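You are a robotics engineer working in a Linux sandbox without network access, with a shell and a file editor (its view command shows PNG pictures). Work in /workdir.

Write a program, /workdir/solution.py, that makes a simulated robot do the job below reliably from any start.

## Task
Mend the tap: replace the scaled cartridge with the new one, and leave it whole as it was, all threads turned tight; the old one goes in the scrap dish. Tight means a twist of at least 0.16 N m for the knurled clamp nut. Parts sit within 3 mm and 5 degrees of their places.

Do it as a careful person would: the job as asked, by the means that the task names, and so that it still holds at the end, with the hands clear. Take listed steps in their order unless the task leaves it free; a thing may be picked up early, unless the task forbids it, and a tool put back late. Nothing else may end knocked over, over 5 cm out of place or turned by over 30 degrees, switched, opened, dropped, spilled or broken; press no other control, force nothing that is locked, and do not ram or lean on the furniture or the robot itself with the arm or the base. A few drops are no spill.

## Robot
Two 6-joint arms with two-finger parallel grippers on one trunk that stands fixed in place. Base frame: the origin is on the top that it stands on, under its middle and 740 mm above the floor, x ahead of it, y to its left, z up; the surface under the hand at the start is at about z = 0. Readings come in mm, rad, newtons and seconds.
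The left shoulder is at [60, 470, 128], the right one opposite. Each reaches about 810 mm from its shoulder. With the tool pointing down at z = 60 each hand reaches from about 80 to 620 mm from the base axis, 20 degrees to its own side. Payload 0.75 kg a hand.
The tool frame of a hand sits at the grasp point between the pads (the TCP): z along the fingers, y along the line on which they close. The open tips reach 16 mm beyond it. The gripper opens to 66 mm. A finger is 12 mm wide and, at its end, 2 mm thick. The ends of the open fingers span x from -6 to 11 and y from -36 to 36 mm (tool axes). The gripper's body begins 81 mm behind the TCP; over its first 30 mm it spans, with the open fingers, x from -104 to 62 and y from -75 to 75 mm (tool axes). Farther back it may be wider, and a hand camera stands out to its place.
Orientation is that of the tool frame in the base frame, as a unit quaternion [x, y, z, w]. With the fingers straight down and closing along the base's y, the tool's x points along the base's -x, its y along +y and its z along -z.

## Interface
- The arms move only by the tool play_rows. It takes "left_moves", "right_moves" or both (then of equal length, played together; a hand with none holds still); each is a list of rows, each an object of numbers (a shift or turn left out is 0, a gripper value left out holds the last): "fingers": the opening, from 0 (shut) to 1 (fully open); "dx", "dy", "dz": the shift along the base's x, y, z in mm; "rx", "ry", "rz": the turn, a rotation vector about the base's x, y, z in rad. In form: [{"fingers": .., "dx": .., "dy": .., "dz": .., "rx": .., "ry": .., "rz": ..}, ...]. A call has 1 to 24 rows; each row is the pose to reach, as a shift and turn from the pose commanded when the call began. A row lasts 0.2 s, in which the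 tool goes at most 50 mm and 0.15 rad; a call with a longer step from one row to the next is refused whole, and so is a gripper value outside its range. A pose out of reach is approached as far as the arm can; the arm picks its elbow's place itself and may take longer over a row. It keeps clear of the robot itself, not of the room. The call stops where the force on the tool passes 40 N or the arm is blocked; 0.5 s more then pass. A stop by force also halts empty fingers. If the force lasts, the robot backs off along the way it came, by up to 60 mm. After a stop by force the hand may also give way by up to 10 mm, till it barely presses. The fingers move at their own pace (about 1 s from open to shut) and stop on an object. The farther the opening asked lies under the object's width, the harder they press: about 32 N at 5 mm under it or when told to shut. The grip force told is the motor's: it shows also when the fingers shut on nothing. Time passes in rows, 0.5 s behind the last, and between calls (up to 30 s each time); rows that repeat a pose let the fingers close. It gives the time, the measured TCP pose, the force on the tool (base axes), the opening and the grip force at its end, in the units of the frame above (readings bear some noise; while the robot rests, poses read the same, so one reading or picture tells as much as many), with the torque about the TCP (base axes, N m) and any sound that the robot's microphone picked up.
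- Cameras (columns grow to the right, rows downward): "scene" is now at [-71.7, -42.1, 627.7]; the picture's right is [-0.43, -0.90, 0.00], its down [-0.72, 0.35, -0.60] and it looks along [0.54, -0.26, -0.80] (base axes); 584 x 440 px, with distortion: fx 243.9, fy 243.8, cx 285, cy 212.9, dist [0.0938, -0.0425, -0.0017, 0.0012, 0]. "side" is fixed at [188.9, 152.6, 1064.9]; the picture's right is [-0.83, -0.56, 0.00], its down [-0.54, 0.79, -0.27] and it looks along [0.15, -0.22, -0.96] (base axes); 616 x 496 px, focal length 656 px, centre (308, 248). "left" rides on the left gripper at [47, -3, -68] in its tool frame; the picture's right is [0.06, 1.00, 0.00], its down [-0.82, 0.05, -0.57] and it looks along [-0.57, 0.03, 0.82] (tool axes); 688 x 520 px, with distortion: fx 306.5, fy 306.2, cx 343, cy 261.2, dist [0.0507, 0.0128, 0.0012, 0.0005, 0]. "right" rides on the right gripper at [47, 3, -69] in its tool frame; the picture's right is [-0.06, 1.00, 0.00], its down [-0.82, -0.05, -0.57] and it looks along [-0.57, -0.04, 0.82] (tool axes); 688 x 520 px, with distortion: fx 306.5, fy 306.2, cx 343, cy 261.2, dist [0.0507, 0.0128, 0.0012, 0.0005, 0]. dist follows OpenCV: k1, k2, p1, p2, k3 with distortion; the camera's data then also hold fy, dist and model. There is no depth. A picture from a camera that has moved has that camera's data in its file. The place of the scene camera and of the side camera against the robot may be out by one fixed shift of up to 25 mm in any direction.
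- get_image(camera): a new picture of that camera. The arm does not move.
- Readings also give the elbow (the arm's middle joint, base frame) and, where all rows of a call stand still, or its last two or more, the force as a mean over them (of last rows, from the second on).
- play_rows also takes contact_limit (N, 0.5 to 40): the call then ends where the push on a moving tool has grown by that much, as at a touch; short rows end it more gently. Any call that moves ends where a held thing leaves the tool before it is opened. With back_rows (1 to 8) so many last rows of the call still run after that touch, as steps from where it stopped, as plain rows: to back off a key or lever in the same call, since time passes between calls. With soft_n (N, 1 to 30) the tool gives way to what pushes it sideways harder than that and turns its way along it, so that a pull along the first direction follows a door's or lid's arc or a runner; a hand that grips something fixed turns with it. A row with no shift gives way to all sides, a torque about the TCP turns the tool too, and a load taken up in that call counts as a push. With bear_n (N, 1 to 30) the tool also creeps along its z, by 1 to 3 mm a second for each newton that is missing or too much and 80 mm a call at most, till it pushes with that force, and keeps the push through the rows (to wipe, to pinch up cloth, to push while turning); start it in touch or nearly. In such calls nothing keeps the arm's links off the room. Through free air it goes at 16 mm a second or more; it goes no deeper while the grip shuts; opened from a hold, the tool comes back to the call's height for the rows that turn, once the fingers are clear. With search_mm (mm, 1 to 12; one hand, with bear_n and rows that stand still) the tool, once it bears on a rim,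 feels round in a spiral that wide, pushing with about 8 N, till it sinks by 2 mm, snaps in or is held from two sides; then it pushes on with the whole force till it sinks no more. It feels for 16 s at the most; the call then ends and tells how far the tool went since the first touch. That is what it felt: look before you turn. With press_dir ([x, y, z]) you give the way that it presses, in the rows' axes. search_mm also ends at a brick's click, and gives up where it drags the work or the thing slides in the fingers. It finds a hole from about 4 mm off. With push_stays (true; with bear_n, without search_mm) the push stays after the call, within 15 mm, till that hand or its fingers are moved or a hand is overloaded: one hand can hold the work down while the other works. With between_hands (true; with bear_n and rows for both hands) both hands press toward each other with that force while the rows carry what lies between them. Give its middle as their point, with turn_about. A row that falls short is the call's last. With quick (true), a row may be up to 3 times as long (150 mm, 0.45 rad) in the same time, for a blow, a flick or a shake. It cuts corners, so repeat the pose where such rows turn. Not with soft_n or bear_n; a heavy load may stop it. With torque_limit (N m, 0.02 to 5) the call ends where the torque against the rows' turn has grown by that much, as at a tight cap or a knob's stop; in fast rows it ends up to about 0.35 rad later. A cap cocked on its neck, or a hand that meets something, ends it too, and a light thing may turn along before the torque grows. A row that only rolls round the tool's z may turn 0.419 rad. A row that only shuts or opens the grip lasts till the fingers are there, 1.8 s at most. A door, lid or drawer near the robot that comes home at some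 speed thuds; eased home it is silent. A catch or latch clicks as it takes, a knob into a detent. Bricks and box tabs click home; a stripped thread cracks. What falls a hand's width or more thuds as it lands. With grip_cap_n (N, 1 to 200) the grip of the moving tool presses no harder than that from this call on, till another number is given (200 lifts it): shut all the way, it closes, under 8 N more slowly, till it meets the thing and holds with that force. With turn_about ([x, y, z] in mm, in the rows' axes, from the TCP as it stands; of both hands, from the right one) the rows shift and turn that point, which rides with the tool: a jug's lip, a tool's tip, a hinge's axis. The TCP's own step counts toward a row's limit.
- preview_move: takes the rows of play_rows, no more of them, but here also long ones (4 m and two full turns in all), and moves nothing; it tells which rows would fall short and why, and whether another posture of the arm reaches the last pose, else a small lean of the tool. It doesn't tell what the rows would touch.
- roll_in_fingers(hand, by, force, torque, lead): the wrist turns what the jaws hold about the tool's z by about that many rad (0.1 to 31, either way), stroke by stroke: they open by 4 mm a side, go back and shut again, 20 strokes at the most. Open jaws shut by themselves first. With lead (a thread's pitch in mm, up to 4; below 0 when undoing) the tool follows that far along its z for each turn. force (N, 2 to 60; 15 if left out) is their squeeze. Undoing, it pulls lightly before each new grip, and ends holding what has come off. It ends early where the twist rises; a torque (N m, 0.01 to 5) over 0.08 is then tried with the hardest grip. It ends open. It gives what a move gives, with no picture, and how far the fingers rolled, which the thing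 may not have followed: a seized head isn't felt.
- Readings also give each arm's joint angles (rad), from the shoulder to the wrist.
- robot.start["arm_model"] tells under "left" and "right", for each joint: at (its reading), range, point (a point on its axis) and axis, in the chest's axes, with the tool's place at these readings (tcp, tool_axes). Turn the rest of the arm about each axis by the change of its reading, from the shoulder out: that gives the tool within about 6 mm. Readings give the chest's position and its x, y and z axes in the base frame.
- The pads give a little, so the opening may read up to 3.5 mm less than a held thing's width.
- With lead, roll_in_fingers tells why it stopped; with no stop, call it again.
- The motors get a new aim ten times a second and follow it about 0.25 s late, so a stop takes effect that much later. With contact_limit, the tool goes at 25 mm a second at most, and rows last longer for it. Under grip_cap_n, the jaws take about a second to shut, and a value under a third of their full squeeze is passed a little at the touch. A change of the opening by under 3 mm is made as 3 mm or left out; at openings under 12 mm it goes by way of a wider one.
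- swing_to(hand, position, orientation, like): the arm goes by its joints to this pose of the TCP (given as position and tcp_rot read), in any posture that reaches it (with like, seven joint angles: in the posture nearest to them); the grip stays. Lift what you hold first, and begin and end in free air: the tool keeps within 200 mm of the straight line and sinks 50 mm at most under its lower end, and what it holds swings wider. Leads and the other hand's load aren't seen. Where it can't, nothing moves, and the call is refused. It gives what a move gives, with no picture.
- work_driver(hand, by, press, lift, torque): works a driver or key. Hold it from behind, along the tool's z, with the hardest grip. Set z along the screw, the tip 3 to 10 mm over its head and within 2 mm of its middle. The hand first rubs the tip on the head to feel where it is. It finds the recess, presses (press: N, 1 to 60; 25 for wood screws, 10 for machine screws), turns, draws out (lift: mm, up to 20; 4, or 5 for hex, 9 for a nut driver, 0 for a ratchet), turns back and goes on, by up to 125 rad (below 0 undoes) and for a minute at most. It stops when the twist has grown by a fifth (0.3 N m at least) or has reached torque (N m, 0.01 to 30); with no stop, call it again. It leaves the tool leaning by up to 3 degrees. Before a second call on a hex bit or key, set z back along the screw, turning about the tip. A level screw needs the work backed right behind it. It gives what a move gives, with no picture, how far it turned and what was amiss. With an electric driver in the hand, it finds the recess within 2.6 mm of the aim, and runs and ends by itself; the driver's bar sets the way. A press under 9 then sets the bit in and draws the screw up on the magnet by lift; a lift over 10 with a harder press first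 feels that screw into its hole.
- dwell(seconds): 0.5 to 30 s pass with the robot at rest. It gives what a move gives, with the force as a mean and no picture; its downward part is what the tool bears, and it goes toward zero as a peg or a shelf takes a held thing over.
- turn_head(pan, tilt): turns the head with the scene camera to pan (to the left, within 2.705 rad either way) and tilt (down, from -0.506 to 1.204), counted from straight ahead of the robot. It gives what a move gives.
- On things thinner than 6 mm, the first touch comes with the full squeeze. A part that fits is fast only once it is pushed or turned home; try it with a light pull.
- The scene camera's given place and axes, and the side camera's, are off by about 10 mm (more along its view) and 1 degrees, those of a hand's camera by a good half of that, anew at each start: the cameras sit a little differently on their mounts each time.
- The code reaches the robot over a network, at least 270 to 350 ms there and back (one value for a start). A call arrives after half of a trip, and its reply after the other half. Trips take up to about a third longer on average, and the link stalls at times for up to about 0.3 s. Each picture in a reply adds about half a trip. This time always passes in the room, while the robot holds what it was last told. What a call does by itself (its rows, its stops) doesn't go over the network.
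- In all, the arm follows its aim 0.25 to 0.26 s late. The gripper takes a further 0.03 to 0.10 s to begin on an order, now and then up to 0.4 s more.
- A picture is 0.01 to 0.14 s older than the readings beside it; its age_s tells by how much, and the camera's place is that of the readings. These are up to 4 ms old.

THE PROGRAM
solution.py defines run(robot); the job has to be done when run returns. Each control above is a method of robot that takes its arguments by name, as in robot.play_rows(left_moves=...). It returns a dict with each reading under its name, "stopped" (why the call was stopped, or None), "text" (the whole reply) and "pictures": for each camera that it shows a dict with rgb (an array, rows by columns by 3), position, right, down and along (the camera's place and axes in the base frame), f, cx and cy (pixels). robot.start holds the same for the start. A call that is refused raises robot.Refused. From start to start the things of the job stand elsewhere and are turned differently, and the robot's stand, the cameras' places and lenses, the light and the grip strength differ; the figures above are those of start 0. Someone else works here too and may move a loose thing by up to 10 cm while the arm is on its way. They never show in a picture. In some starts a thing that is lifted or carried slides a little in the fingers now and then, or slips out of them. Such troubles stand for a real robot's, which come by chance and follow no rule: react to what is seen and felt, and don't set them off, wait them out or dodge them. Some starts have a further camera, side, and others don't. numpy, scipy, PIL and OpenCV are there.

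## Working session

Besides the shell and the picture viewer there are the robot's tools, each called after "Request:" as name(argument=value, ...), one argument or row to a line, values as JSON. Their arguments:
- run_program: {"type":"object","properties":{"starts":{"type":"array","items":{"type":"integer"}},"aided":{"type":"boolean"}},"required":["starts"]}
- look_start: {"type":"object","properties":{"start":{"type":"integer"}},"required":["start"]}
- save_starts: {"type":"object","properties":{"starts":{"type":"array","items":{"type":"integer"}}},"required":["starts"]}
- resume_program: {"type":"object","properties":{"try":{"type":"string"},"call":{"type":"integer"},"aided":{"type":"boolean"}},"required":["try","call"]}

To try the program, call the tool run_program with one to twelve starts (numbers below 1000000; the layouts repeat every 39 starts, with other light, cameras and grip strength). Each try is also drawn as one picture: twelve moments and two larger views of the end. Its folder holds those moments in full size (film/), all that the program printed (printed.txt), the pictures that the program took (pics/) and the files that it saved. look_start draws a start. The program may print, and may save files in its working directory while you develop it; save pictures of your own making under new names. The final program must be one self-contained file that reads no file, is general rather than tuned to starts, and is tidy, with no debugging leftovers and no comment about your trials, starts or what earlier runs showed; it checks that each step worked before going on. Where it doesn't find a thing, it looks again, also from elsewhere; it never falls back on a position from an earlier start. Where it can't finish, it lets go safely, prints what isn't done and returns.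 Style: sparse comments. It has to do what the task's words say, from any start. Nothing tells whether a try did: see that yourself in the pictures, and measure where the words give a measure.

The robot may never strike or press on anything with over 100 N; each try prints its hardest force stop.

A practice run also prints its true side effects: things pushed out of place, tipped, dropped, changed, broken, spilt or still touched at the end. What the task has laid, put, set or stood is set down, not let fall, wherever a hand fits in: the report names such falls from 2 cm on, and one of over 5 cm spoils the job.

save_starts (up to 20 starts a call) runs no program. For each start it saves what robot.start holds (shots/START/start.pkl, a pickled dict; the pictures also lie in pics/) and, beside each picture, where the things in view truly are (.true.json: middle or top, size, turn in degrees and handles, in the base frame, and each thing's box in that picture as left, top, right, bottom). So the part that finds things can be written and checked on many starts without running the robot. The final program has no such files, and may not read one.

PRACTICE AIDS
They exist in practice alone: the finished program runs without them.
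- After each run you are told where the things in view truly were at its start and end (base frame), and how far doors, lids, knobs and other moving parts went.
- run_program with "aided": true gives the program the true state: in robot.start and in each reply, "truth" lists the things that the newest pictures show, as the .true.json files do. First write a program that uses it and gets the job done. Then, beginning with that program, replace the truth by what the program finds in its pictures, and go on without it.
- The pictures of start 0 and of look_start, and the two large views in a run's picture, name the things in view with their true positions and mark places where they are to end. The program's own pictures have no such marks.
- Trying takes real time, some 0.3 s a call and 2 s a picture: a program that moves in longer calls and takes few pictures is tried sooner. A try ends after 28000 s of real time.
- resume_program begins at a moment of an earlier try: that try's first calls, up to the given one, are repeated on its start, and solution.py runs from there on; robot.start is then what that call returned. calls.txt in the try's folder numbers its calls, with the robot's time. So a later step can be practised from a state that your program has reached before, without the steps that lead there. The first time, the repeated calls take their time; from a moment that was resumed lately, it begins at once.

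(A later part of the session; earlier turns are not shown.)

```bash
cd /workdir && head -48 runs/013_start1/printed.txt
```

```text
A [  0.   0. -40.] p [  0.68  -4.75 -54.78] dq [   0.3  -57.9  269.5    0.1 -192.1    0. ] F [ 10.38 -14.88   6.71] [ 0.16  0.19 -0.03]
A [ 0.  0. 40.] p [-1.14 -2.32 -6.54] dq [   0.1   53.2 -257.7    0.   186.7    0. ] F [-8.91 12.21 -9.25] [-0.22 -0.06 -0.04]
A [  0.   0. -40.] p [  0.93  -5.12 -55.42] dq [  -0.   -50.5  255.7   -0.  -185.9    0. ] F [ 10.57 -14.5    6.67] [ 0.13  0.14 -0.02]
A [ 0.  0. 40.] p [-0.75 -2.17 -5.32] dq [  -0.7   54.7 -267.3   -0.3  193.2    1. ] F [-8.67 11.75 -9.25] [-0.24 -0.06 -0.01]
A [  0.   0. -40.] p [  0.46  -4.16 -54.78] dq [   0.4  -59.3  272.4    0.1 -194.    -1. ] F [ 10.46 -14.87   6.63] [ 0.15  0.17 -0.01]
A [ 0.  0. 40.] p [-0.7  -2.7  -5.98] dq [   0.1   59.7 -270.7    0.   191.5    1. ] F [-8.87 12.21 -9.04] [-0.21 -0.14 -0.04]
A [  0.   0. -40.] p [  0.71  -5.44 -55.2 ] dq [   0.9  -54.3  263.5    0.4 -189.4    0. ] F [ 10.52 -14.64   6.42] [ 0.15  0.14 -0.03]
A [ 0.  0. 40.] p [-0.78 -3.   -6.48] dq [  -0.4   54.1 -261.4   -0.2  187.5    2. ] F [-8.25 12.34 -9.15] [-0.22 -0.07 -0.06]
B [  0.   0. -40.] p [  0.44  -4.71 -54.8 ] dq [   0.1  -56.5  263.9    0.  -186.8   -2. ] F [  9.4 -14.1   6. ] [ 0.05  0.09 -0.01]
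B [ 0.  0. 40.] p [-1.55 -2.02 -9.95] dq [   0.    38.9 -221.4    0.   162.1    2. ] F [-7.5 11.9 -8.2] [-0.11 -0.04 -0.03]
B [  0.   0. -40.] p [  0.45  -4.5  -55.08] dq [  -0.3  -39.8  223.8   -0.1 -163.4   -2. ] F [ 10.6 -14.2   5.6] [0.07 0.09 0.01]
B [ 0.  0. 40.] p [-0.66 -2.38 -7.65] dq [  -0.7   51.4 -251.7   -0.3  179.8    0. ] F [-8.9 11.2 -9. ] [-0.1  -0.01 -0.02]
C [  0.   0. -40.] p [  0.33  -4.59 -54.89] dq [   1.   -52.2  252.3    0.4 -180.7    0. ] F [ 10.72 -14.37   6.52] [0.15 0.18 0.01]
C [ 0.  0. 40.] p [-1.   -2.67 -5.99] dq [  -0.1   56.2 -265.2   -0.1  188.7    0. ] F [-8.97 13.01 -9.89] [-0.18 -0.09 -0.06]
C [  0.   0. -40.] p [  0.3   -4.74 -55.49] dq [   0.3  -55.9  266.8    0.1 -190.2    0. ] F [ 10.55 -14.75   6.53] [ 0.14  0.19 -0.02]
C [ 0.  0. 40.] p [-0.9  -2.95 -6.53] dq [  -0.2   57.3 -267.3   -0.1  190.1    0. ] F [-9.12 12.51 -9.58] [-0.21 -0.05 -0.03]
 [  0.   0. -20.] p [  0.9   -5.55 -34.96] dq [  0.1 -23.7 141.7   0.1 -98.    0. ] F [ 11.8 -15.4   8.1] [0.17 0.14 0.  ]
z [ 0.  0. -1.] p [  1.08  -5.73 -36.07] dq [-0.1  0.1  3.8 -0.  -3.3  0. ] F [ 11.5 -15.6   8. ] [ 0.13  0.19 -0.03]
z [ 0.  0. -1.] p [  1.12  -5.5  -37.81] dq [-0.3 -2.3  9.9 -0.1 -6.2  0. ] F [ 11.2 -17.    8. ] [ 0.14  0.14 -0.01]
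z [ 0.  0. -1.] p [  1.38  -5.76 -39.  ] dq [-0.1 -1.6  6.7 -0.  -6.6  0. ] F [ 11.1 -15.9   8.3] [ 0.15  0.17 -0.02]
z [ 0.  0. -1.] p [  1.21  -5.5  -39.11] dq [-0.  -2.4  4.3 -0.  -2.5  0. ] F [ 10.7 -16.2   7.7] [ 0.16  0.15 -0.02]
z [ 0.  0. -1.] p [  1.4   -6.06 -40.42] dq [ 0.3 -0.   4.6  0.1 -5.4  0. ] F [ 10.8 -14.9   8.7] [ 0.14  0.2  -0.07]
z [ 0.  0. -1.] p [  1.13  -5.69 -42.01] dq [ 0.  -3.  10.4  0.  -5.6  0. ] F [ 11.7 -15.9   8.2] [0.11 0.17 0.01]
z [ 0.  0. -1.] p [  1.13  -5.69 -42.01] dq [0. 0. 0. 0. 0. 0.] F [ 10.8 -15.5   7.2] [ 0.18  0.18 -0.04]
z [ 0.  0. -1.] p [  0.83  -5.38 -43.72] dq [ 0.1 -4.2 12.8  0.  -8.1  0. ] F [ 10.9 -15.1   7.3] [ 0.14  0.18 -0.02]
z [ 0.  0. -1.] p [  0.91  -5.56 -43.95] dq [ 0.1 -0.5  1.6  0.  -2.3  0. ] F [ 12.  -14.2   7.1] [0.1  0.15 0.01]
z [ 0.  0. -1.] p [  1.11  -5.67 -45.28] dq [-0.2 -0.7  5.7 -0.1 -4.9  0. ] F [ 11.8 -15.4   7. ] [0.14 0.15 0.02]
z [ 0.  0. -1.] p [  0.82  -5.28 -45.61] dq [ 0.  -3.5  6.8  0.  -3.9  0. ] F [  9.6 -13.3   6.1] [ 0.12  0.16 -0.02]
z [ 0.  0. -1.] p [  0.68  -4.85 -47.02] dq [-0.3 -4.1 11.5 -0.1 -7.4  0. ] F [ 10.2 -14.3   6.6] [ 0.16  0.18 -0.01]
z [ 0.  0. -1.] p [  0.69  -5.23 -48.3 ] dq [ 0.4 -0.5  5.2  0.2 -5.1  0. ] F [ 10.5 -15.4   7.5] [ 0.19  0.18 -0.05]
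z [ 0.  0. -1.] p [  0.83  -5.29 -49.51] dq [-0.1 -0.7  5.2 -0.1 -4.4  0. ] F [ 11.2 -15.7   7.3] [ 0.17  0.18 -0.06]
t [0.41 0.29 0.  ] p [  0.83  -5.29 -49.51] dq [0. 0. 0. 0. 0. 0.] F [ 10.9 -16.1   7. ] [ 0.15  0.18 -0.05]
t [0.41 0.29 0.  ] p [  0.62  -5.07 -49.72] dq [ 0.1 -2.   3.9  0.  -2.2  0. ] F [ 10.6 -15.3   6.8] [0.18 0.2  0.01]
t [0.41 0.29 0.  ] p [  1.05  -4.85 -49.59] dq [-0.9  0.9 -2.  -0.4  1.5  0. ] F [ 5.5 -7.5  0.3] [-0.14 -0.05 -0.01]
t [0.41 0.29 0.  ] p [  1.05  -4.85 -49.59] dq [0. 0. 0. 0. 0. 0.] F [ 5.4 -6.6 -0.1] [-0.1   0.    0.03]
t [0.41 0.29 0.  ] p [  1.85  -4.26 -49.68] dq [-2.1  0.1  0.1 -0.1  0.  -1. ] F [  9.  -13.2   5.7] [0.1  0.16 0.01]
t [0.41 0.29 0.  ] p [  2.28  -3.94 -49.68] dq [-1.3 -0.   0.   0.3  0.  -2. ] F [  9.4 -12.2   5.6] [0.15 0.18 0.  ]
t [0.41 0.29 0.  ] p [  2.47  -3.68 -49.68] dq [-0.6 -0.1  0.2 -0.2  0.3  0. ] F [  9.1 -13.2   5.6] [0.16 0.13 0.03]
t [0.41 0.29 0.  ] p [  2.47  -3.68 -49.68] dq [0. 0. 0. 0. 0. 0.] F [  9.4 -12.    5.5] [0.12 0.16 0.05]
t [0.41 0.29 0.  ] p [  3.22  -3.27 -49.59] dq [-1.7  0.  -0.3 -0.3 -0.3 -2. ] F [ 5.9 -7.6 -0.1] [-0.14 -0.03 -0.04]
t [0.41 0.29 0.  ] p [  3.74  -2.86 -49.59] dq [-1.5 -0.   0.   0.2  0.1 -2. ] F [ 4.4 -7.3  0.1] [-0.1   0.   -0.03]
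t [-0.41 -0.29 -0.  ] p [  3.9   -2.73 -49.68] dq [-0.7  0.1  0.1  0.6  0.1  0. ] F [  7.8 -12.    3.5] [-0.05 -0.01 -0.01]
t [-0.41 -0.29 -0.  ] p [  3.9   -2.73 -49.68] dq [0. 0. 0. 0. 0. 0.] F [  8.5 -10.9   3.5] [-0.04  0.03  0.03]
t [-0.41 -0.29 -0.  ] p [  3.9   -2.73 -49.68] dq [ 0.  0.  0.  0.  0. -1.] F [ 7.3 -8.9  2.1] [-0.11  0.    0.  ]
t [-0.41 -0.29 -0.  ] p [  3.54  -2.96 -49.21] dq [ 1.1 -1.3  0.4 -0.4 -0.9  1. ] F [ 10.7 -13.7   5.9] [ 0.04  0.04 -0.02]
t [-0.41 -0.29 -0.  ] p [  2.65  -3.64 -49.11] dq [ 2.4 -0.1 -0.2  0.2 -0.1  2. ] F [  8.2 -10.7   4.6] [ 0.05  0.08 -0.03]
t [-0.41 -0.29 -0.  ] p [  2.65  -3.64 -49.11] dq [0. 0. 0. 0. 0. 0.] F [  9.4 -12.3   5.2] [0.03 0.1  0.01]
t [-0.41 -0.29 -0.  ] p [  1.89  -4.13 -49.24] dq [ 2.1 -0.2  0.8 -0.4 -0.4  2. ] F [  7.9 -10.3   2.9] [ 0.    0.08 -0.06]
```

```bash
cd /workdir && ls -la . src dev runs && wc -l src/*.py dev/*.py && cat dev/build.sh
```

```text
.:
total 92
drwxr-xr-x  9 agent agent  4096 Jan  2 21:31 .
drwxr-xr-x 22 root  root   4096 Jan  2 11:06 ..
drwxr-xr-x  2 agent agent  4096 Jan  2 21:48 __pycache__
drwxr-xr-x  2 agent agent  4096 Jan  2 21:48 dev
drwxr-xr-x  2 agent agent  4096 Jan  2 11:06 pics
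drwxr-xr-x 15 agent agent  4096 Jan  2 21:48 runs
drwxr-xr-x 41 agent agent  4096 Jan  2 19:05 shots
-rw-r--r--  1 agent agent 52519 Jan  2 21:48 solution.py
drwxr-xr-x  2 agent agent  4096 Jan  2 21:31 src
drwxr-xr-x  3 agent agent  4096 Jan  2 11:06 start0

dev:
total 3984
drwxr-xr-x 2 agent agent    4096 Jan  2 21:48 .
drwxr-xr-x 9 agent agent    4096 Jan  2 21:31 ..
-rw-r--r-- 1 agent agent   50664 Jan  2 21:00 D.pkl
-rw-r--r-- 1 agent agent   48329 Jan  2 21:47 all.py
-rw-r--r-- 1 agent agent     852 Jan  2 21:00 an1.py
-rw-r--r-- 1 agent agent     702 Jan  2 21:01 an2.py
-rw-r--r-- 1 agent agent    1258 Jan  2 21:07 an3.py
-rw-r--r-- 1 agent agent    2188 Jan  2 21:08 an4.py
-rw-r--r-- 1 agent agent    1166 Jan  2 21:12 an5.py
-rw-r--r-- 1 agent agent    1254 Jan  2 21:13 an6.py
-rw-r--r-- 1 agent agent    2937 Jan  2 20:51 base.py
-rwxr-xr-x 1 agent agent     275 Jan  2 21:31 build.sh
-rw-r--r-- 1 agent agent     810 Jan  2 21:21 col.py
-rw-r--r-- 1 agent agent    2485 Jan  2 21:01 e1.py
-rw-r--r-- 1 agent agent    1209 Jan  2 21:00 kin.py
-rw-r--r-- 1 agent agent     994 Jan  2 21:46 lag.py
-rw-r--r-- 1 agent agent    1613 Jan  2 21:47 lag2.py
-rw-r--r-- 1 agent agent    3581 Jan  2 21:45 lib.py
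-rw-r--r-- 1 agent agent 2864547 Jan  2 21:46 m.png
-rw-r--r-- 1 agent agent  996966 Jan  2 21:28 m1.png
-rw-r--r-- 1 agent agent     742 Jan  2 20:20 mont.py
-rw-r--r-- 1 agent agent     742 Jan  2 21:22 t1.py
-rw-r--r-- 1 agent agent    1817 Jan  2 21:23 t2.py
-rw-r--r-- 1 agent agent    1825 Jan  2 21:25 t3.py
-rw-r--r-- 1 agent agent    2001 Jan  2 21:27 t4.py
-rw-r--r-- 1 agent agent     581 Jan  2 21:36 t5.py
-rw-r--r-- 1 agent agent     748 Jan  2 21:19 tab.py
-rw-r--r-- 1 agent agent     630 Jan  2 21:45 v.py
-rw-r--r-- 1 agent agent    3989 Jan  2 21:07 vis0.py
-rw-r--r-- 1 agent agent    3223 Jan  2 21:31 wrap.py
-rw-r--r-- 1 agent agent     955 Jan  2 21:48 x1.py

runs:
total 60
drwxr-xr-x 15 agent agent 4096 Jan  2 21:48 .
drwxr-xr-x  9 agent agent 4096 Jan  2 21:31 ..
drwxr-xr-x  4 agent agent 4096 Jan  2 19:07 003_start0
drwxr-xr-x  4 agent agent 4096 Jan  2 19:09 004_start0
drwxr-xr-x  4 agent agent 4096 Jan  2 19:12 005_start0
drwxr-xr-x  4 agent agent 4096 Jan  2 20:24 006_start0
drwxr-xr-x  4 agent agent 4096 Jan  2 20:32 007_start0
drwxr-xr-x  4 agent agent 4096 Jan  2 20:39 008_start0
drwxr-xr-x  4 agent agent 4096 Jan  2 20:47 009_start0
drwxr-xr-x  4 agent agent 4096 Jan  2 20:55 010_start0
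drwxr-xr-x  4 agent agent 4096 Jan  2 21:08 011_start0
drwxr-xr-x  4 agent agent 4096 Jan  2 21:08 011_start10
drwxr-xr-x  4 agent agent 4096 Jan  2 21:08 011_start22
drwxr-xr-x  4 agent agent 4096 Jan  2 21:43 012_start1
drwxr-xr-x  4 agent agent 4096 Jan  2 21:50 013_start1

src:
total 68
drwxr-xr-x 2 agent agent  4096 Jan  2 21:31 .
drwxr-xr-x 9 agent agent  4096 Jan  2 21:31 ..
-rw-r--r-- 1 agent agent 10987 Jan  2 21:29 a_base.py
-rw-r--r-- 1 agent agent 13020 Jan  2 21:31 b_see.py
-rw-r--r-- 1 agent agent  4845 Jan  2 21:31 c_parts.py
-rw-r--r-- 1 agent agent  4311 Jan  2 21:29 d_plan.py
-rw-r--r-- 1 agent agent 15166 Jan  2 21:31 e_job.py
   257 src/a_base.py
   260 src/b_see.py
    85 src/c_parts.py
    82 src/d_plan.py
   312 src/e_job.py
   996 dev/all.py
    19 dev/an1.py
    12 dev/an2.py
    24 dev/an3.py
    36 dev/an4.py
    19 dev/an5.py
    20 dev/an6.py
    63 dev/base.py
    16 dev/col.py
    48 dev/e1.py
    29 dev/kin.py
    18 dev/lag.py
    26 dev/lag2.py
    66 dev/lib.py
    15 dev/mont.py
    11 dev/t1.py
    31 dev/t2.py
    35 dev/t3.py
    27 dev/t4.py
    11 dev/t5.py
    15 dev/tab.py
    13 dev/v.py
    70 dev/vis0.py
    69 dev/wrap.py
    21 dev/x1.py
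  2706 total
#!/bin/bash
# build.sh [checkpoint] [experiment.py]  -> dev build of solution.py
cd /workdir
cat src/*.py dev/wrap.py > solution.py
echo "RESUME = '${1:+/workdir/$1}'" >> solution.py
[ -n "$2" ] && cat $2 >> solution.py
python3 -m py_compile solution.py && wc -l solution.py
```

```bash
cd /workdir && cat src/a_base.py
```

```text
import cv2
import numpy as np
from scipy.spatial.transform import Rotation

UP = np.array([0.0, 0.0, 1.0])
FULL_OPEN = 66.0
TIP = 16.0


class Trouble(Exception):
    """A step did not work."""


def turn(axis, angle):
    """Rotation matrices about a base axis (0, 1, 2) for any array of angles."""
    angle = np.asarray(angle, float)
    i, j = (axis + 1) % 3, (axis + 2) % 3
    m = np.zeros(angle.shape + (3, 3))
    m[..., axis, axis] = 1
    m[..., i, i] = m[..., j, j] = np.cos(angle)
    m[..., j, i] = np.sin(angle)
    m[..., i, j] = -m[..., j, i]
    return m


def from_rotvec(v):
    return cv2.Rodrigues(np.asarray(v, float))[0]


def to_rotvec(m):
    return Rotation.from_matrix(m).as_rotvec()


def norm(v):
    return np.linalg.norm(v, axis=-1)


def unit(v):
    return v / (norm(v)[..., None] + 1e-12)


def wrap(angle):
    return (angle + np.pi) % (2 * np.pi) - np.pi


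def frame(position=(0, 0, 0), rotation=np.eye(3)):
    position, rotation = np.asarray(position, float), np.asarray(rotation, float)
    m = np.zeros(np.broadcast_shapes(position.shape[:-1], rotation.shape[:-2]) + (4, 4))
    m[..., :3, :3], m[..., :3, 3], m[..., 3, 3] = rotation, position, 1
    return m


def flat(x, y, yaw, z=0.0):
    return frame((x, y, z), turn(2, yaw))


def shifted(pose, by):
    return frame(pose[..., :3, 3] + by, pose[..., :3, :3])


def nudged(pose, six):
    return pose @ frame(six[:3], from_rotvec(six[3:]))


def apply(pose, points):
    return np.asarray(points, float) @ np.swapaxes(pose[..., :3, :3], -1, -2) + pose[..., None, :3, 3]


def heading(v):
    return np.arctan2(v[..., 1], v[..., 0])


def downward(yaw, tilt=0.0):
    """Tool axes: camera looking towards yaw, fingers leaning that way by tilt."""
    return turn(2, yaw) @ turn(1, np.pi - np.asarray(tilt))


def camera_pose(shot):
    u, _, v = np.linalg.svd(np.array([shot["right"], shot["down"], shot["along"]], float).T)
    return frame(shot["position"], u @ v)


class Arm:
    """Kinematics and motion of one arm. Joint vectors are true angles: reading + offset."""

    JOINTS = [0, 1, 3, 4, 5, 6]
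    # How far a command has to lead a joint before friction lets it move.
    PLAY = np.array([2.6, 9.5, 5.5, 2.6, 2.6, 2.6]) * 1e-3

    def __init__(self, robot, side):
        self.robot, self.side = robot, side
        model = robot.start["arm_model"][side]
        point = np.array(model["point"]) + robot.start["chest position"]
        at = np.array(model["at"])[self.JOINTS]
        self.limits = np.array(model["range"])[self.JOINTS]
        self.sense = np.sign(model["axis"][0][2])
        self.shoulder = point[1]
        upper = point[3] - point[1]
        self.upper = norm(upper)
        self.crook = np.arcsin(upper @ turn(2, self.sense * at[0])[:, 0] / self.upper) - at[1]
        self.fore = norm(point[5] - point[3])
        self.hand = norm(np.array(model["tcp"]) - model["point"][5])
        self.given_mount = np.linalg.inv(self.tool(at)) @ camera_pose(robot.start["pictures"][side])
        self.offset = np.zeros(6)
        self.take(robot.start)
        self.command = self.tool(self.reading)
        self.goal = self.q

    def links(self, q):
        """Elbow, wrist and tool frame."""
        q = np.moveaxis(np.asarray(q, float), -1, 0)
        base = turn(2, self.sense * q[0])
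        elbow = self.shoulder + self.upper * (base @ turn(1, q[1] + self.crook))[..., 2]
        fore = base @ turn(1, q[1] + q[2] - np.pi / 2)
        wrist = elbow + self.fore * fore[..., 0]
        axes = fore @ turn(0, self.sense * q[3]) @ turn(1, q[4]) @ turn(0, self.sense * q[5]) @ turn(1, np.pi / 2)
        return elbow, wrist, frame(wrist + self.hand * axes[..., 2], axes)

    def tool(self, q):
        return self.links(q)[2]

    def joints(self, pose, roll=0.0):
        """Inverse kinematics; a pose out of reach gives a straight elbow."""
        w = pose[..., :3, 3] - self.hand * pose[..., :3, 2] - self.shoulder
        yaw, d = heading(w), norm(w)
        bend = np.arccos(np.clip((d * d - self.upper**2 - self.fore**2) / (2 * self.upper * self.fore), -1, 1))
        lean = np.arccos(w[..., 2] / d) - np.arctan2(self.fore * np.sin(bend), self.upper + self.fore * np.cos(bend))
        fore = turn(2, yaw) @ turn(1, lean + bend - np.pi / 2)
        m = np.swapaxes(fore, -1, -2) @ pose[..., :3, :3] @ turn(1, -np.pi / 2)
        last = self.sense * np.arctan2(m[..., 0, 1], m[..., 0, 2])
        return np.stack([self.sense * yaw, lean - self.crook, bend + self.crook,
                         self.sense * np.arctan2(m[..., 1, 0], -m[..., 2, 0]),
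                         np.arccos(np.clip(m[..., 0, 0], -1, 1)), roll + wrap(last - roll)], -1)

    def spare(self, q):
        """Distance from the joint limits, the straight elbow and the straight wrist."""
        low, high = self.limits.T.copy()
        low[2], low[3], high[3], low[4] = self.crook + 0.15, -1.5, 1.5, 0.3
        return np.minimum(q - self.offset - low, high - q + self.offset).min(-1)

    @property
    def q(self):
        return self.reading + self.offset

    @property
    def pose(self):
        return self.tool(self.q)

    def take(self, reply):
        q = np.array(reply[self.side + "_joint angles"])[self.JOINTS]
        # The position reading is finer than the joint readings.
        here = self.tool(q)[:3, 3]
        jac = (self.tool(q + 1e-4 * np.eye(6))[:, :3, 3] - here).T / 1e-4
        miss = np.array(reply[self.side + "_position"]) - here
        self.reading = q + jac.T @ np.linalg.solve(jac @ jac.T + 150**2 * np.eye(3), miss)
        self.width = reply[self.side + "_gripper_width"]
        self.squeeze = reply[self.side + "_finger_force"]
        self.force = np.array(reply.get(self.side + "_mean force", reply[self.side + "_wrist_force"]))
        self.moment = np.array(reply[self.side + "_moment"])

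    def lead(self):
        return self.joints(self.command, self.reading[5]) - self.reading

    def play(self, commands, fingers=None, **options):
        """Sends commanded tool poses as rows; returns why the call stopped, or None."""
        rows, spin = [], np.zeros(3)
        for pose in commands:
            v = to_rotvec(pose[:3, :3] @ self.command[:3, :3].T)
            spin = min(v, v - 2 * np.pi * unit(v), key=lambda w: norm(w - spin))
            values = np.r_[pose[:3, 3] - self.command[:3, 3], spin]
            rows.append(dict(zip(("dx", "dy", "dz", "rx", "ry", "rz"), map(float, values))))
            if fingers is not None:
                rows[-1]["fingers"] = float(np.clip(fingers / FULL_OPEN, 0, 1))
        before = self.pose[:3, 3]
        reply = self.robot.play_rows(**{self.side + "_moves": rows}, **options)
        self.take(reply)
        stopped = reply["stopped"]
        if not stopped:
            self.command = commands[-1]
        elif "row's line" in stopped:
            line = np.array([self.command] + list(commands))
            way = unit(line[-1, :3, 3] - line[0, :3, 3])
            gone = (self.pose[:3, 3] - before) @ way
            near = line[np.abs((line[:, :3, 3] - line[0, :3, 3]) @ way - gone).argmin()]
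            self.command = shifted(near, way * ((self.tool(self.reading) - near)[:3, 3] @ way))
        else:
            self.command = self.tool(self.reading)
        return stopped

    def follow(self, path, free=True, rest=2, **options):
        """Runs along joint vectors, one a row, leading each joint by its play."""
        side, mark, commands = np.clip(self.lead() / self.PLAY, -1, 1), self.q, []
        for q in path:
            moves = np.abs(q - mark) > 8e-4
            side, mark = np.where(moves, np.sign(q - mark), side), np.where(moves, q, mark)
            commands.append(mark - self.offset + self.PLAY * side)
        commands = list(self.tool(commands + commands[-1:] * rest))
        self.goal = path[-1]
        for i in range(0, len(commands), 20):
            stopped = self.play(commands[i:i + 20], **options)
            if stopped:
                return stopped
        if free:
            # What is left over in free air shows where the command truly lies.
            error = np.clip(mark - self.q, -0.03, 0.03)
            self.command = self.tool(self.joints(self.command, self.reading[5]) - error)
        return None

    def sweep(self, *stops):
        """Rows through joint vectors, straight in joint space, eased at both ends."""
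        path = np.concatenate([stops[:1]] + [np.linspace(a, b, 13)[1:] for a, b in zip(stops, stops[1:])])
        poses = self.tool(path)
        shift = norm(np.diff(poses[:, :3, 3], axis=0))
        angle = norm(to_rotvec(poses[1:, :3, :3] @ np.swapaxes(poses[:-1, :3, :3], 1, 2)))
        rows = np.r_[0, np.cumsum(np.maximum(shift / 30, angle / 0.11) + 1e-6)]
        n = int(np.ceil(rows[-1]))
        pace = np.r_[0.5, np.ones(n - 1), 0.35, 0.15] if n > 1 else np.ones(1)
        return list(np.array([np.interp(np.cumsum(pace) / pace.sum() * rows[-1], rows, q) for q in path.T]).T)

    def line(self, pose, step):
        """Rows of a straight line of the tool."""
        here = self.pose
        way, spin = pose[:3, 3] - here[:3, 3], to_rotvec(pose[:3, :3] @ here[:3, :3].T)
        n = max(1, int(np.ceil(max(norm(way) / step, norm(spin) / 0.08))))
        return [self.joints(frame(here[:3, 3] + way * t, from_rotvec(spin * t) @ here[:3, :3]), self.q[5])
                for t in np.arange(1, n + 1) / n]

    def settle(self, pose, point=(0, 0, 10), across=0.5, height=1.5, tries=6):
        """Corrects in free air till a point of the tool is where the pose has it."""
        point = np.r_[point, 1]
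        for _ in range(tries):
            miss = (pose @ point - self.pose @ point)[:3]
            spin = to_rotvec(pose[:3, :3] @ self.pose[:3, :3].T)
            if norm(miss[:2]) < across and abs(miss[2]) < height and norm(spin) < 0.012:
                break
            near = self.tool(self.q + 1e-4 * np.eye(6))
            jac = np.c_[(near @ point - self.pose @ point)[:, :3],
                        to_rotvec(near[:, :3, :3] @ self.pose[:3, :3].T)].T / 1e-4
            weight = 1 / np.array([across, across, height, 0.012, 0.012, 0.012])
            a, b = jac * weight[:, None], np.r_[miss, spin] * weight
            # Small corrections are left to the joints with the least friction.
            use = np.ones(6, bool)
            if abs(miss[2]) < height and norm(miss) < 3 and norm(spin) < 0.012:
                use[1:3] = False
            dq = np.zeros(6)
            dq[use] = np.linalg.lstsq(a[:, use], b, rcond=None)[0]
            if self.follow(self.sweep(self.q, self.q + dq)):
                break
        return norm((pose @ point - self.pose @ point)[:2])

    def relax(self):
        """Takes the push off: the command goes to where the arm is."""
        self.play([self.tool(self.reading)] * 2)

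    def grip(self, opening, force=None):
        options = {"grip_cap_n": force} if force else {}
        self.play([self.command] * 3, fingers=opening, **options)
```

```bash
cd /workdir && cat src/b_see.py
```

```text
BOARD_TOP = 8.0
BOARD_HALF = np.array([165.0, 340.0])
BOARD_COLOUR = np.array([96.0, 120.0, 103.0], np.float32)
PLATE_TOP = 21.7
PLATE_HALF = np.array([74.8, 59.8])
AXIS_ON_PLATE = -20.0
# Outline of a finger as its camera sees it: tool x, distance from the pad, tool z.
FINGER = np.array([[22, 80, -30], [22, 30, -30], [16.9, 26.2, -30], [9.2, 0.1, 16], [-0.8, 0, 15.6], [-24.4, 6.6, -50]])


def greenness(rgb):
    return rgb[..., 1] - (rgb[..., 0] + rgb[..., 2]) / 2


def sample(image, uv):
    shape = uv.shape[:-1]
    uv = uv.reshape(-1, 2).astype(np.float32)
    grid = np.resize(uv, (len(uv) // 4096 + 1, min(4096, len(uv) + 1), 2))
    values = cv2.remap(image, grid, None, cv2.INTER_LINEAR, borderMode=cv2.BORDER_REPLICATE)
    return values.reshape((-1,) + image.shape[2:])[:len(uv)].reshape(shape + image.shape[2:])


def grid(*axes):
    return np.stack(np.meshgrid(*axes, indexing="ij"), -1)


class Picture:
    """A picture in colours scaled to those of the board, with the camera's model."""

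    def __init__(self, shot, arm=None):
        self.shot, self.arm = shot, arm
        if arm:
            self.reading, self.width = arm.reading, arm.width
        rgb = cv2.GaussianBlur(shot["rgb"].astype(np.float32), (0, 0), 0.8)
        some = rgb[::4, ::4].reshape(-1, 3)
        level = some.mean(1)
        board = some[(level > 45) & (greenness(some) > 0.11 * level) & (some[:, 1] > some[:, 2])]
        self.rgb = rgb * BOARD_COLOUR / np.median(board, 0) if len(board) > 200 else rgb
        self.green = greenness(self.rgb)
        self.grey = self.rgb.mean(2)
        self.root = np.sqrt(self.rgb + 10)
        self.free = np.ones(self.grey.shape, np.float32)
        self.camera = camera_pose(shot)

    def project(self, points, camera=None):
        camera = self.camera if camera is None else camera
        p = (points - camera[:3, 3]) @ camera[:3, :3]
        depth = np.maximum(p[..., 2], 1.0)
        x, y = p[..., 0] / depth, p[..., 1] / depth
        k1, k2, p1, p2, k3 = self.shot["dist"]
        r = np.minimum(x * x + y * y, 3.0)
        a = 1 + r * (k1 + r * (k2 + r * k3))
        return np.stack([self.shot["f"] * (x * a + 2 * p1 * x * y + p2 * (r + 2 * x * x)) + self.shot["cx"],
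                         self.shot["fy"] * (y * a + p1 * (r + 2 * y * y) + 2 * p2 * x * y) + self.shot["cy"]], -1)

    def shows(self, uv):
        return sample(self.free, uv) > 0.5

    def mask_fingers(self, mount):
        free = np.zeros(self.grey.shape, np.uint8)
        free[3:-3, 3:-3] = 1
        if self.arm:
            for side in (-1, 1):
                corners = finger_outline(self.width, side)
                line = np.concatenate([np.linspace(a, b, 8) for a, b in zip(corners, corners[1:])])
                uv = np.clip(self.project(line, mount), -2000, 2000)
                uv = np.r_[uv, [[uv[-1, 0], 2000], [side * 2000, 2000], [side * 2000, uv[0, 1]]]].astype(np.int32)
                cv2.fillPoly(free, [uv], 0)
                cv2.polylines(free, [uv], True, 0, 5)
        self.free = free.astype(np.float32)

    def normals(self, points, outward, along, camera):
        """Pixels of edge points, and the edge's normals in the picture."""
        uv = self.project(points, camera)
        normal = unit(self.project(points + 0.2 * along, camera) - uv)[:, ::-1] * (1, -1)
        side = np.sign(((self.project(points + 0.2 * outward, camera) - uv) * normal).sum(1))
        return uv, normal * side[:, None]

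    def find_edges(self, channel, uv, normal, reach, least):
        """The strongest rise of a channel along each normal, and the grey before and behind it."""
        steps = np.arange(-np.ceil(reach.max()) - 3, np.ceil(reach.max()) + 3.1, 0.5)
        line = uv[:, None] + normal[:, None] * steps[:, None]
        along = normal[:, None, ::-1] * (1, -1)
        profile = np.mean([sample(channel, line + along * k) for k in range(-2, 3)], 0)
        rise, steps = profile[:, 6:] - profile[:, :-6], steps[3:-3]
        best = np.where(np.abs(steps) <= reach[:, None], rise, -np.inf).argmax(1)
        a, b, c = (rise[np.arange(len(uv)), best + k] for k in (-1, 0, 1))
        found = uv + normal * (steps[best] + 0.25 * np.clip((a - c) / np.minimum(a - 2 * b + c, -1e-6), -2, 2))[:, None]
        good = (b > least) & (b >= a) & (b >= c)
        return found, good, sample(self.grey, found - 2.5 * normal), sample(self.grey, found + 2.5 * normal)

    def find_rectangle(self, half, height, green_inside, yaws):
        """Searches the work top for a rectangle that is green only inside, or only outside."""
        step = 3.0
        spots = grid(np.arange(60, 660, step), np.arange(-560, 560, step), [height])[:, :, 0]
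        uv = self.project(spots)
        rgb = sample(self.rgb, uv)
        level = rgb.mean(-1) + 5
        green = np.clip(greenness(rgb) / level / 0.08 - 1, -1, 1)
        if not green_inside:
            plain = (np.ptp(rgb, axis=-1) < 0.45 * level) & (level < 135)
            green = np.where((green < 0) & ~plain, -0.1, green)
        green = (green * self.shows(uv)).astype(np.float32)
        span = np.arange(-np.ceil(norm(half) / step) - 6, np.ceil(norm(half) / step) + 7) * step
        best = (-1.0, None)
        for yaw in yaws:
            inside = (half - np.abs(grid(span, span) @ turn(2, yaw)[:2, :2])).min(-1)
            kernel = np.clip(inside / step, -1, 1) * (np.abs(inside) < 15) * (1 if green_inside else -1)
            score = cv2.filter2D(green, -1, (kernel / np.abs(kernel).sum()).astype(np.float32),
                                 borderType=cv2.BORDER_CONSTANT)
            if score.max() > best[0]:
                best = score.max(), np.r_[spots.reshape(-1, 3)[score.argmax(), :2], yaw]
        return best


def in_sight(points, picture, blockers, margin=-0.15):
    shown = np.ones(len(points), bool)
    for part, pose in blockers:
        back = np.linalg.inv(pose)
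        shown &= ~part.hides(apply(back, points), apply(back, picture.camera[None, :3, 3])[0], margin)
    return shown


def finger_outline(width, side):
    return (FINGER + (0, width / 2, 0)) * (1, side, 1)


def rectangle_outline(half, top, eye, count):
    """Points, outward and edge directions of the outline of a slab on the board, seen from eye."""
    points, outward = [], []
    for out in np.array([(1, 0), (0, 1), (-1, 0), (0, -1)]):
        line = half * (out + np.linspace(-0.96, 0.96, count)[:, None] * out[::-1])
        points.append(np.c_[line, np.full(count, BOARD_TOP if (eye[:2] - half * out) @ out > 0 else top)])
        outward += [np.r_[out, 0]] * count
    return np.vstack(points), np.array(outward), np.cross(UP, outward)


class Survey:
    """Kalman filter of the joints' offsets, the cameras' mounts and the places of board and tap."""

    OFFSET = {"left": slice(0, 6), "right": slice(12, 18)}
    MOUNT = {"left": slice(6, 12), "right": slice(18, 24)}
    HEAD, BOARD, PLATE, SWAY = slice(24, 30), slice(30, 33), slice(33, 36), slice(36, 42)
    HAND_DOUBT = [0.025] * 6 + [7.0] * 3 + [0.007] * 3
    DOUBT = np.array(HAND_DOUBT * 2 + [20.0] * 3 + [0.02] * 3 + [60.0, 60.0, 0.3] * 2 + [8e-4] * 6)

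    def __init__(self):
        self.x = np.zeros(len(self.DOUBT))
        self.cov = np.diag(self.DOUBT**2)

    @property
    def board(self):
        return flat(*self.x[self.BOARD])

    @property
    def tap(self):
        return flat(*self.x[self.PLATE]) @ flat(AXIS_ON_PLATE, 0, 0)

    def doubt_tap(self, mm):
        self.cov[self.PLATE, self.PLATE] += np.diag([mm, mm, mm / 100])**2

    def mount(self, arm, x=None):
        return nudged(arm.given_mount, (self.x if x is None else x)[self.MOUNT[arm.side]])

    def cameras(self, picture, x):
        """The camera's pose in the base, and in the frames of the things it is checked on."""
        arm = picture.arm
        if arm:
            mount = self.mount(arm, x)
            camera = arm.tool(picture.reading + x[self.OFFSET[arm.side]] + x[self.SWAY]) @ mount
        else:
            mount = camera = nudged(camera_pose(picture.shot), x[self.HEAD])
        return {"base": camera, "fingers": mount, "board": np.linalg.inv(flat(*x[self.BOARD])) @ camera,
                "plate": np.linalg.inv(flat(*x[self.PLATE])) @ camera}

    def place(self, picture):
        cameras = self.cameras(picture, self.x)
        picture.camera = cameras["base"]
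        picture.mask_fingers(cameras["fingers"])
        return cameras

    def outline(self, picture, thing, camera):
        if thing == "board":
            points, outward, along = rectangle_outline(BOARD_HALF, BOARD_TOP, camera[:3, 3], 40)
            return points, -outward, along
        if thing == "plate":
            return rectangle_outline(PLATE_HALF, PLATE_TOP, camera[:3, 3], 25)
        points, outward, along = [], [], []
        for side in (-1, 1):
            corners = finger_outline(picture.width, side)
            for i, first, last, out in ((2, 0.7, 0.95, (1, 0, 0)), (3, 0.2, 0.8, (0, -side, 0)), (4, 0.08, 0.55, (0, -side, 0))):
                way = corners[i + 1] - corners[i]
                points += list(corners[i] + np.linspace(first, last, 6)[:, None] * way)
                outward += [out] * 6
                along += [unit(way)] * 6
        return np.array(points), np.array(outward, float), np.array(along)

    def misses(self, picture, marks):
        """How far the marked points lie from where they are seen, and how that changes with the state."""
        def at(x):
            cameras = self.cameras(picture, x)
            return np.concatenate([((picture.project(points, cameras[thing]) - uv) * normal).sum(1)
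                                   for thing, (points, uv, normal) in marks.items()])
        miss, steps = at(self.x), 1e-3 * self.DOUBT
        return miss, np.array([at(self.x + step) - miss for step in np.diag(steps)]).T / steps

    def correct(self, picture, marks, prior, noise):
        mean, cov = prior
        for _ in range(3):
            miss, jac = self.misses(picture, marks)
            weight = 1 / (noise**2 + 2 * miss**2)
            known = np.linalg.inv(cov)
            self.cov = np.linalg.inv(known + jac.T @ (weight[:, None] * jac))
            self.x = self.x - self.cov @ (jac.T @ (weight * miss) + known @ (self.x - mean))

    def marks(self, picture, things, least_reach, blockers):
        """Edges found near where the things' outlines should be, and the share of each that agrees."""
        cameras, marks, shares = self.place(picture), {}, {}
        for thing in things:
            points, outward, along = self.outline(picture, thing, cameras[thing])
            uv, normal = picture.normals(points, outward, along, cameras[thing])
            jac = self.misses(picture, {thing: (points, uv, normal)})[1]
            reach = np.clip(3 * np.sqrt(((jac @ self.cov) * jac).sum(1)), least_reach, 25)
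            if thing == "fingers":
                found, good, before, _ = picture.find_edges(np.minimum(picture.grey, 95), uv, normal, reach, 14)
                shown, good = np.ones(len(uv), bool), good & (before < 70)
            else:
                found, good, before, behind = picture.find_edges(picture.green, uv, normal, reach, 6)
                shown = picture.shows(uv) & picture.shows(found)
                shown &= in_sight(apply(picture.camera @ np.linalg.inv(cameras[thing]), points), picture, blockers, 1.5)
                good &= shown & (before > (0.3 if thing == "plate" else 0.9) * behind)
            marks[thing] = points[good], found[good], normal[good]
            shares[thing] = (good & (norm(found - uv) < 1.5)).sum(), shown.sum()
        return marks, shares

    def update(self, picture, things=("board", "plate"), guess=None, blockers=()):
        """Takes in a picture. Returns how many outline points of each thing agree, of how many in view."""
        self.x[self.SWAY] = self.cov[self.SWAY] = self.cov[:, self.SWAY] = 0
        self.cov[self.SWAY, self.SWAY] = np.diag(self.DOUBT[self.SWAY]**2)
        prior = self.x.copy(), self.cov.copy()
        if guess:
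            self.place(picture)
            marks = {}
            for thing, pose in guess.items():
                camera = np.linalg.inv(flat(*pose)) @ picture.camera
                points, outward, along = self.outline(picture, thing, camera)
                marks[thing] = (points, *picture.normals(points, outward, along, camera))
            self.correct(picture, marks, prior, 25.0)
        for least_reach, noise in ((6, 6.0), (4, 3.0), (3, 1.5), (2.5, 1.0)):
            self.correct(picture, self.marks(picture, things, least_reach, blockers)[0], prior, noise)
        if picture.arm:
            picture.arm.offset = self.x[self.OFFSET[picture.arm.side]] + self.x[self.SWAY]
        return self.marks(picture, things, 2.5, blockers)[1]

    def search_plate(self, picture):
        self.place(picture)
        yaws = self.x[self.PLATE][2] + np.radians(np.arange(-90, 90, 4))
        return picture.find_rectangle(PLATE_HALF, (BOARD_TOP + PLATE_TOP) / 2, False, yaws)
```

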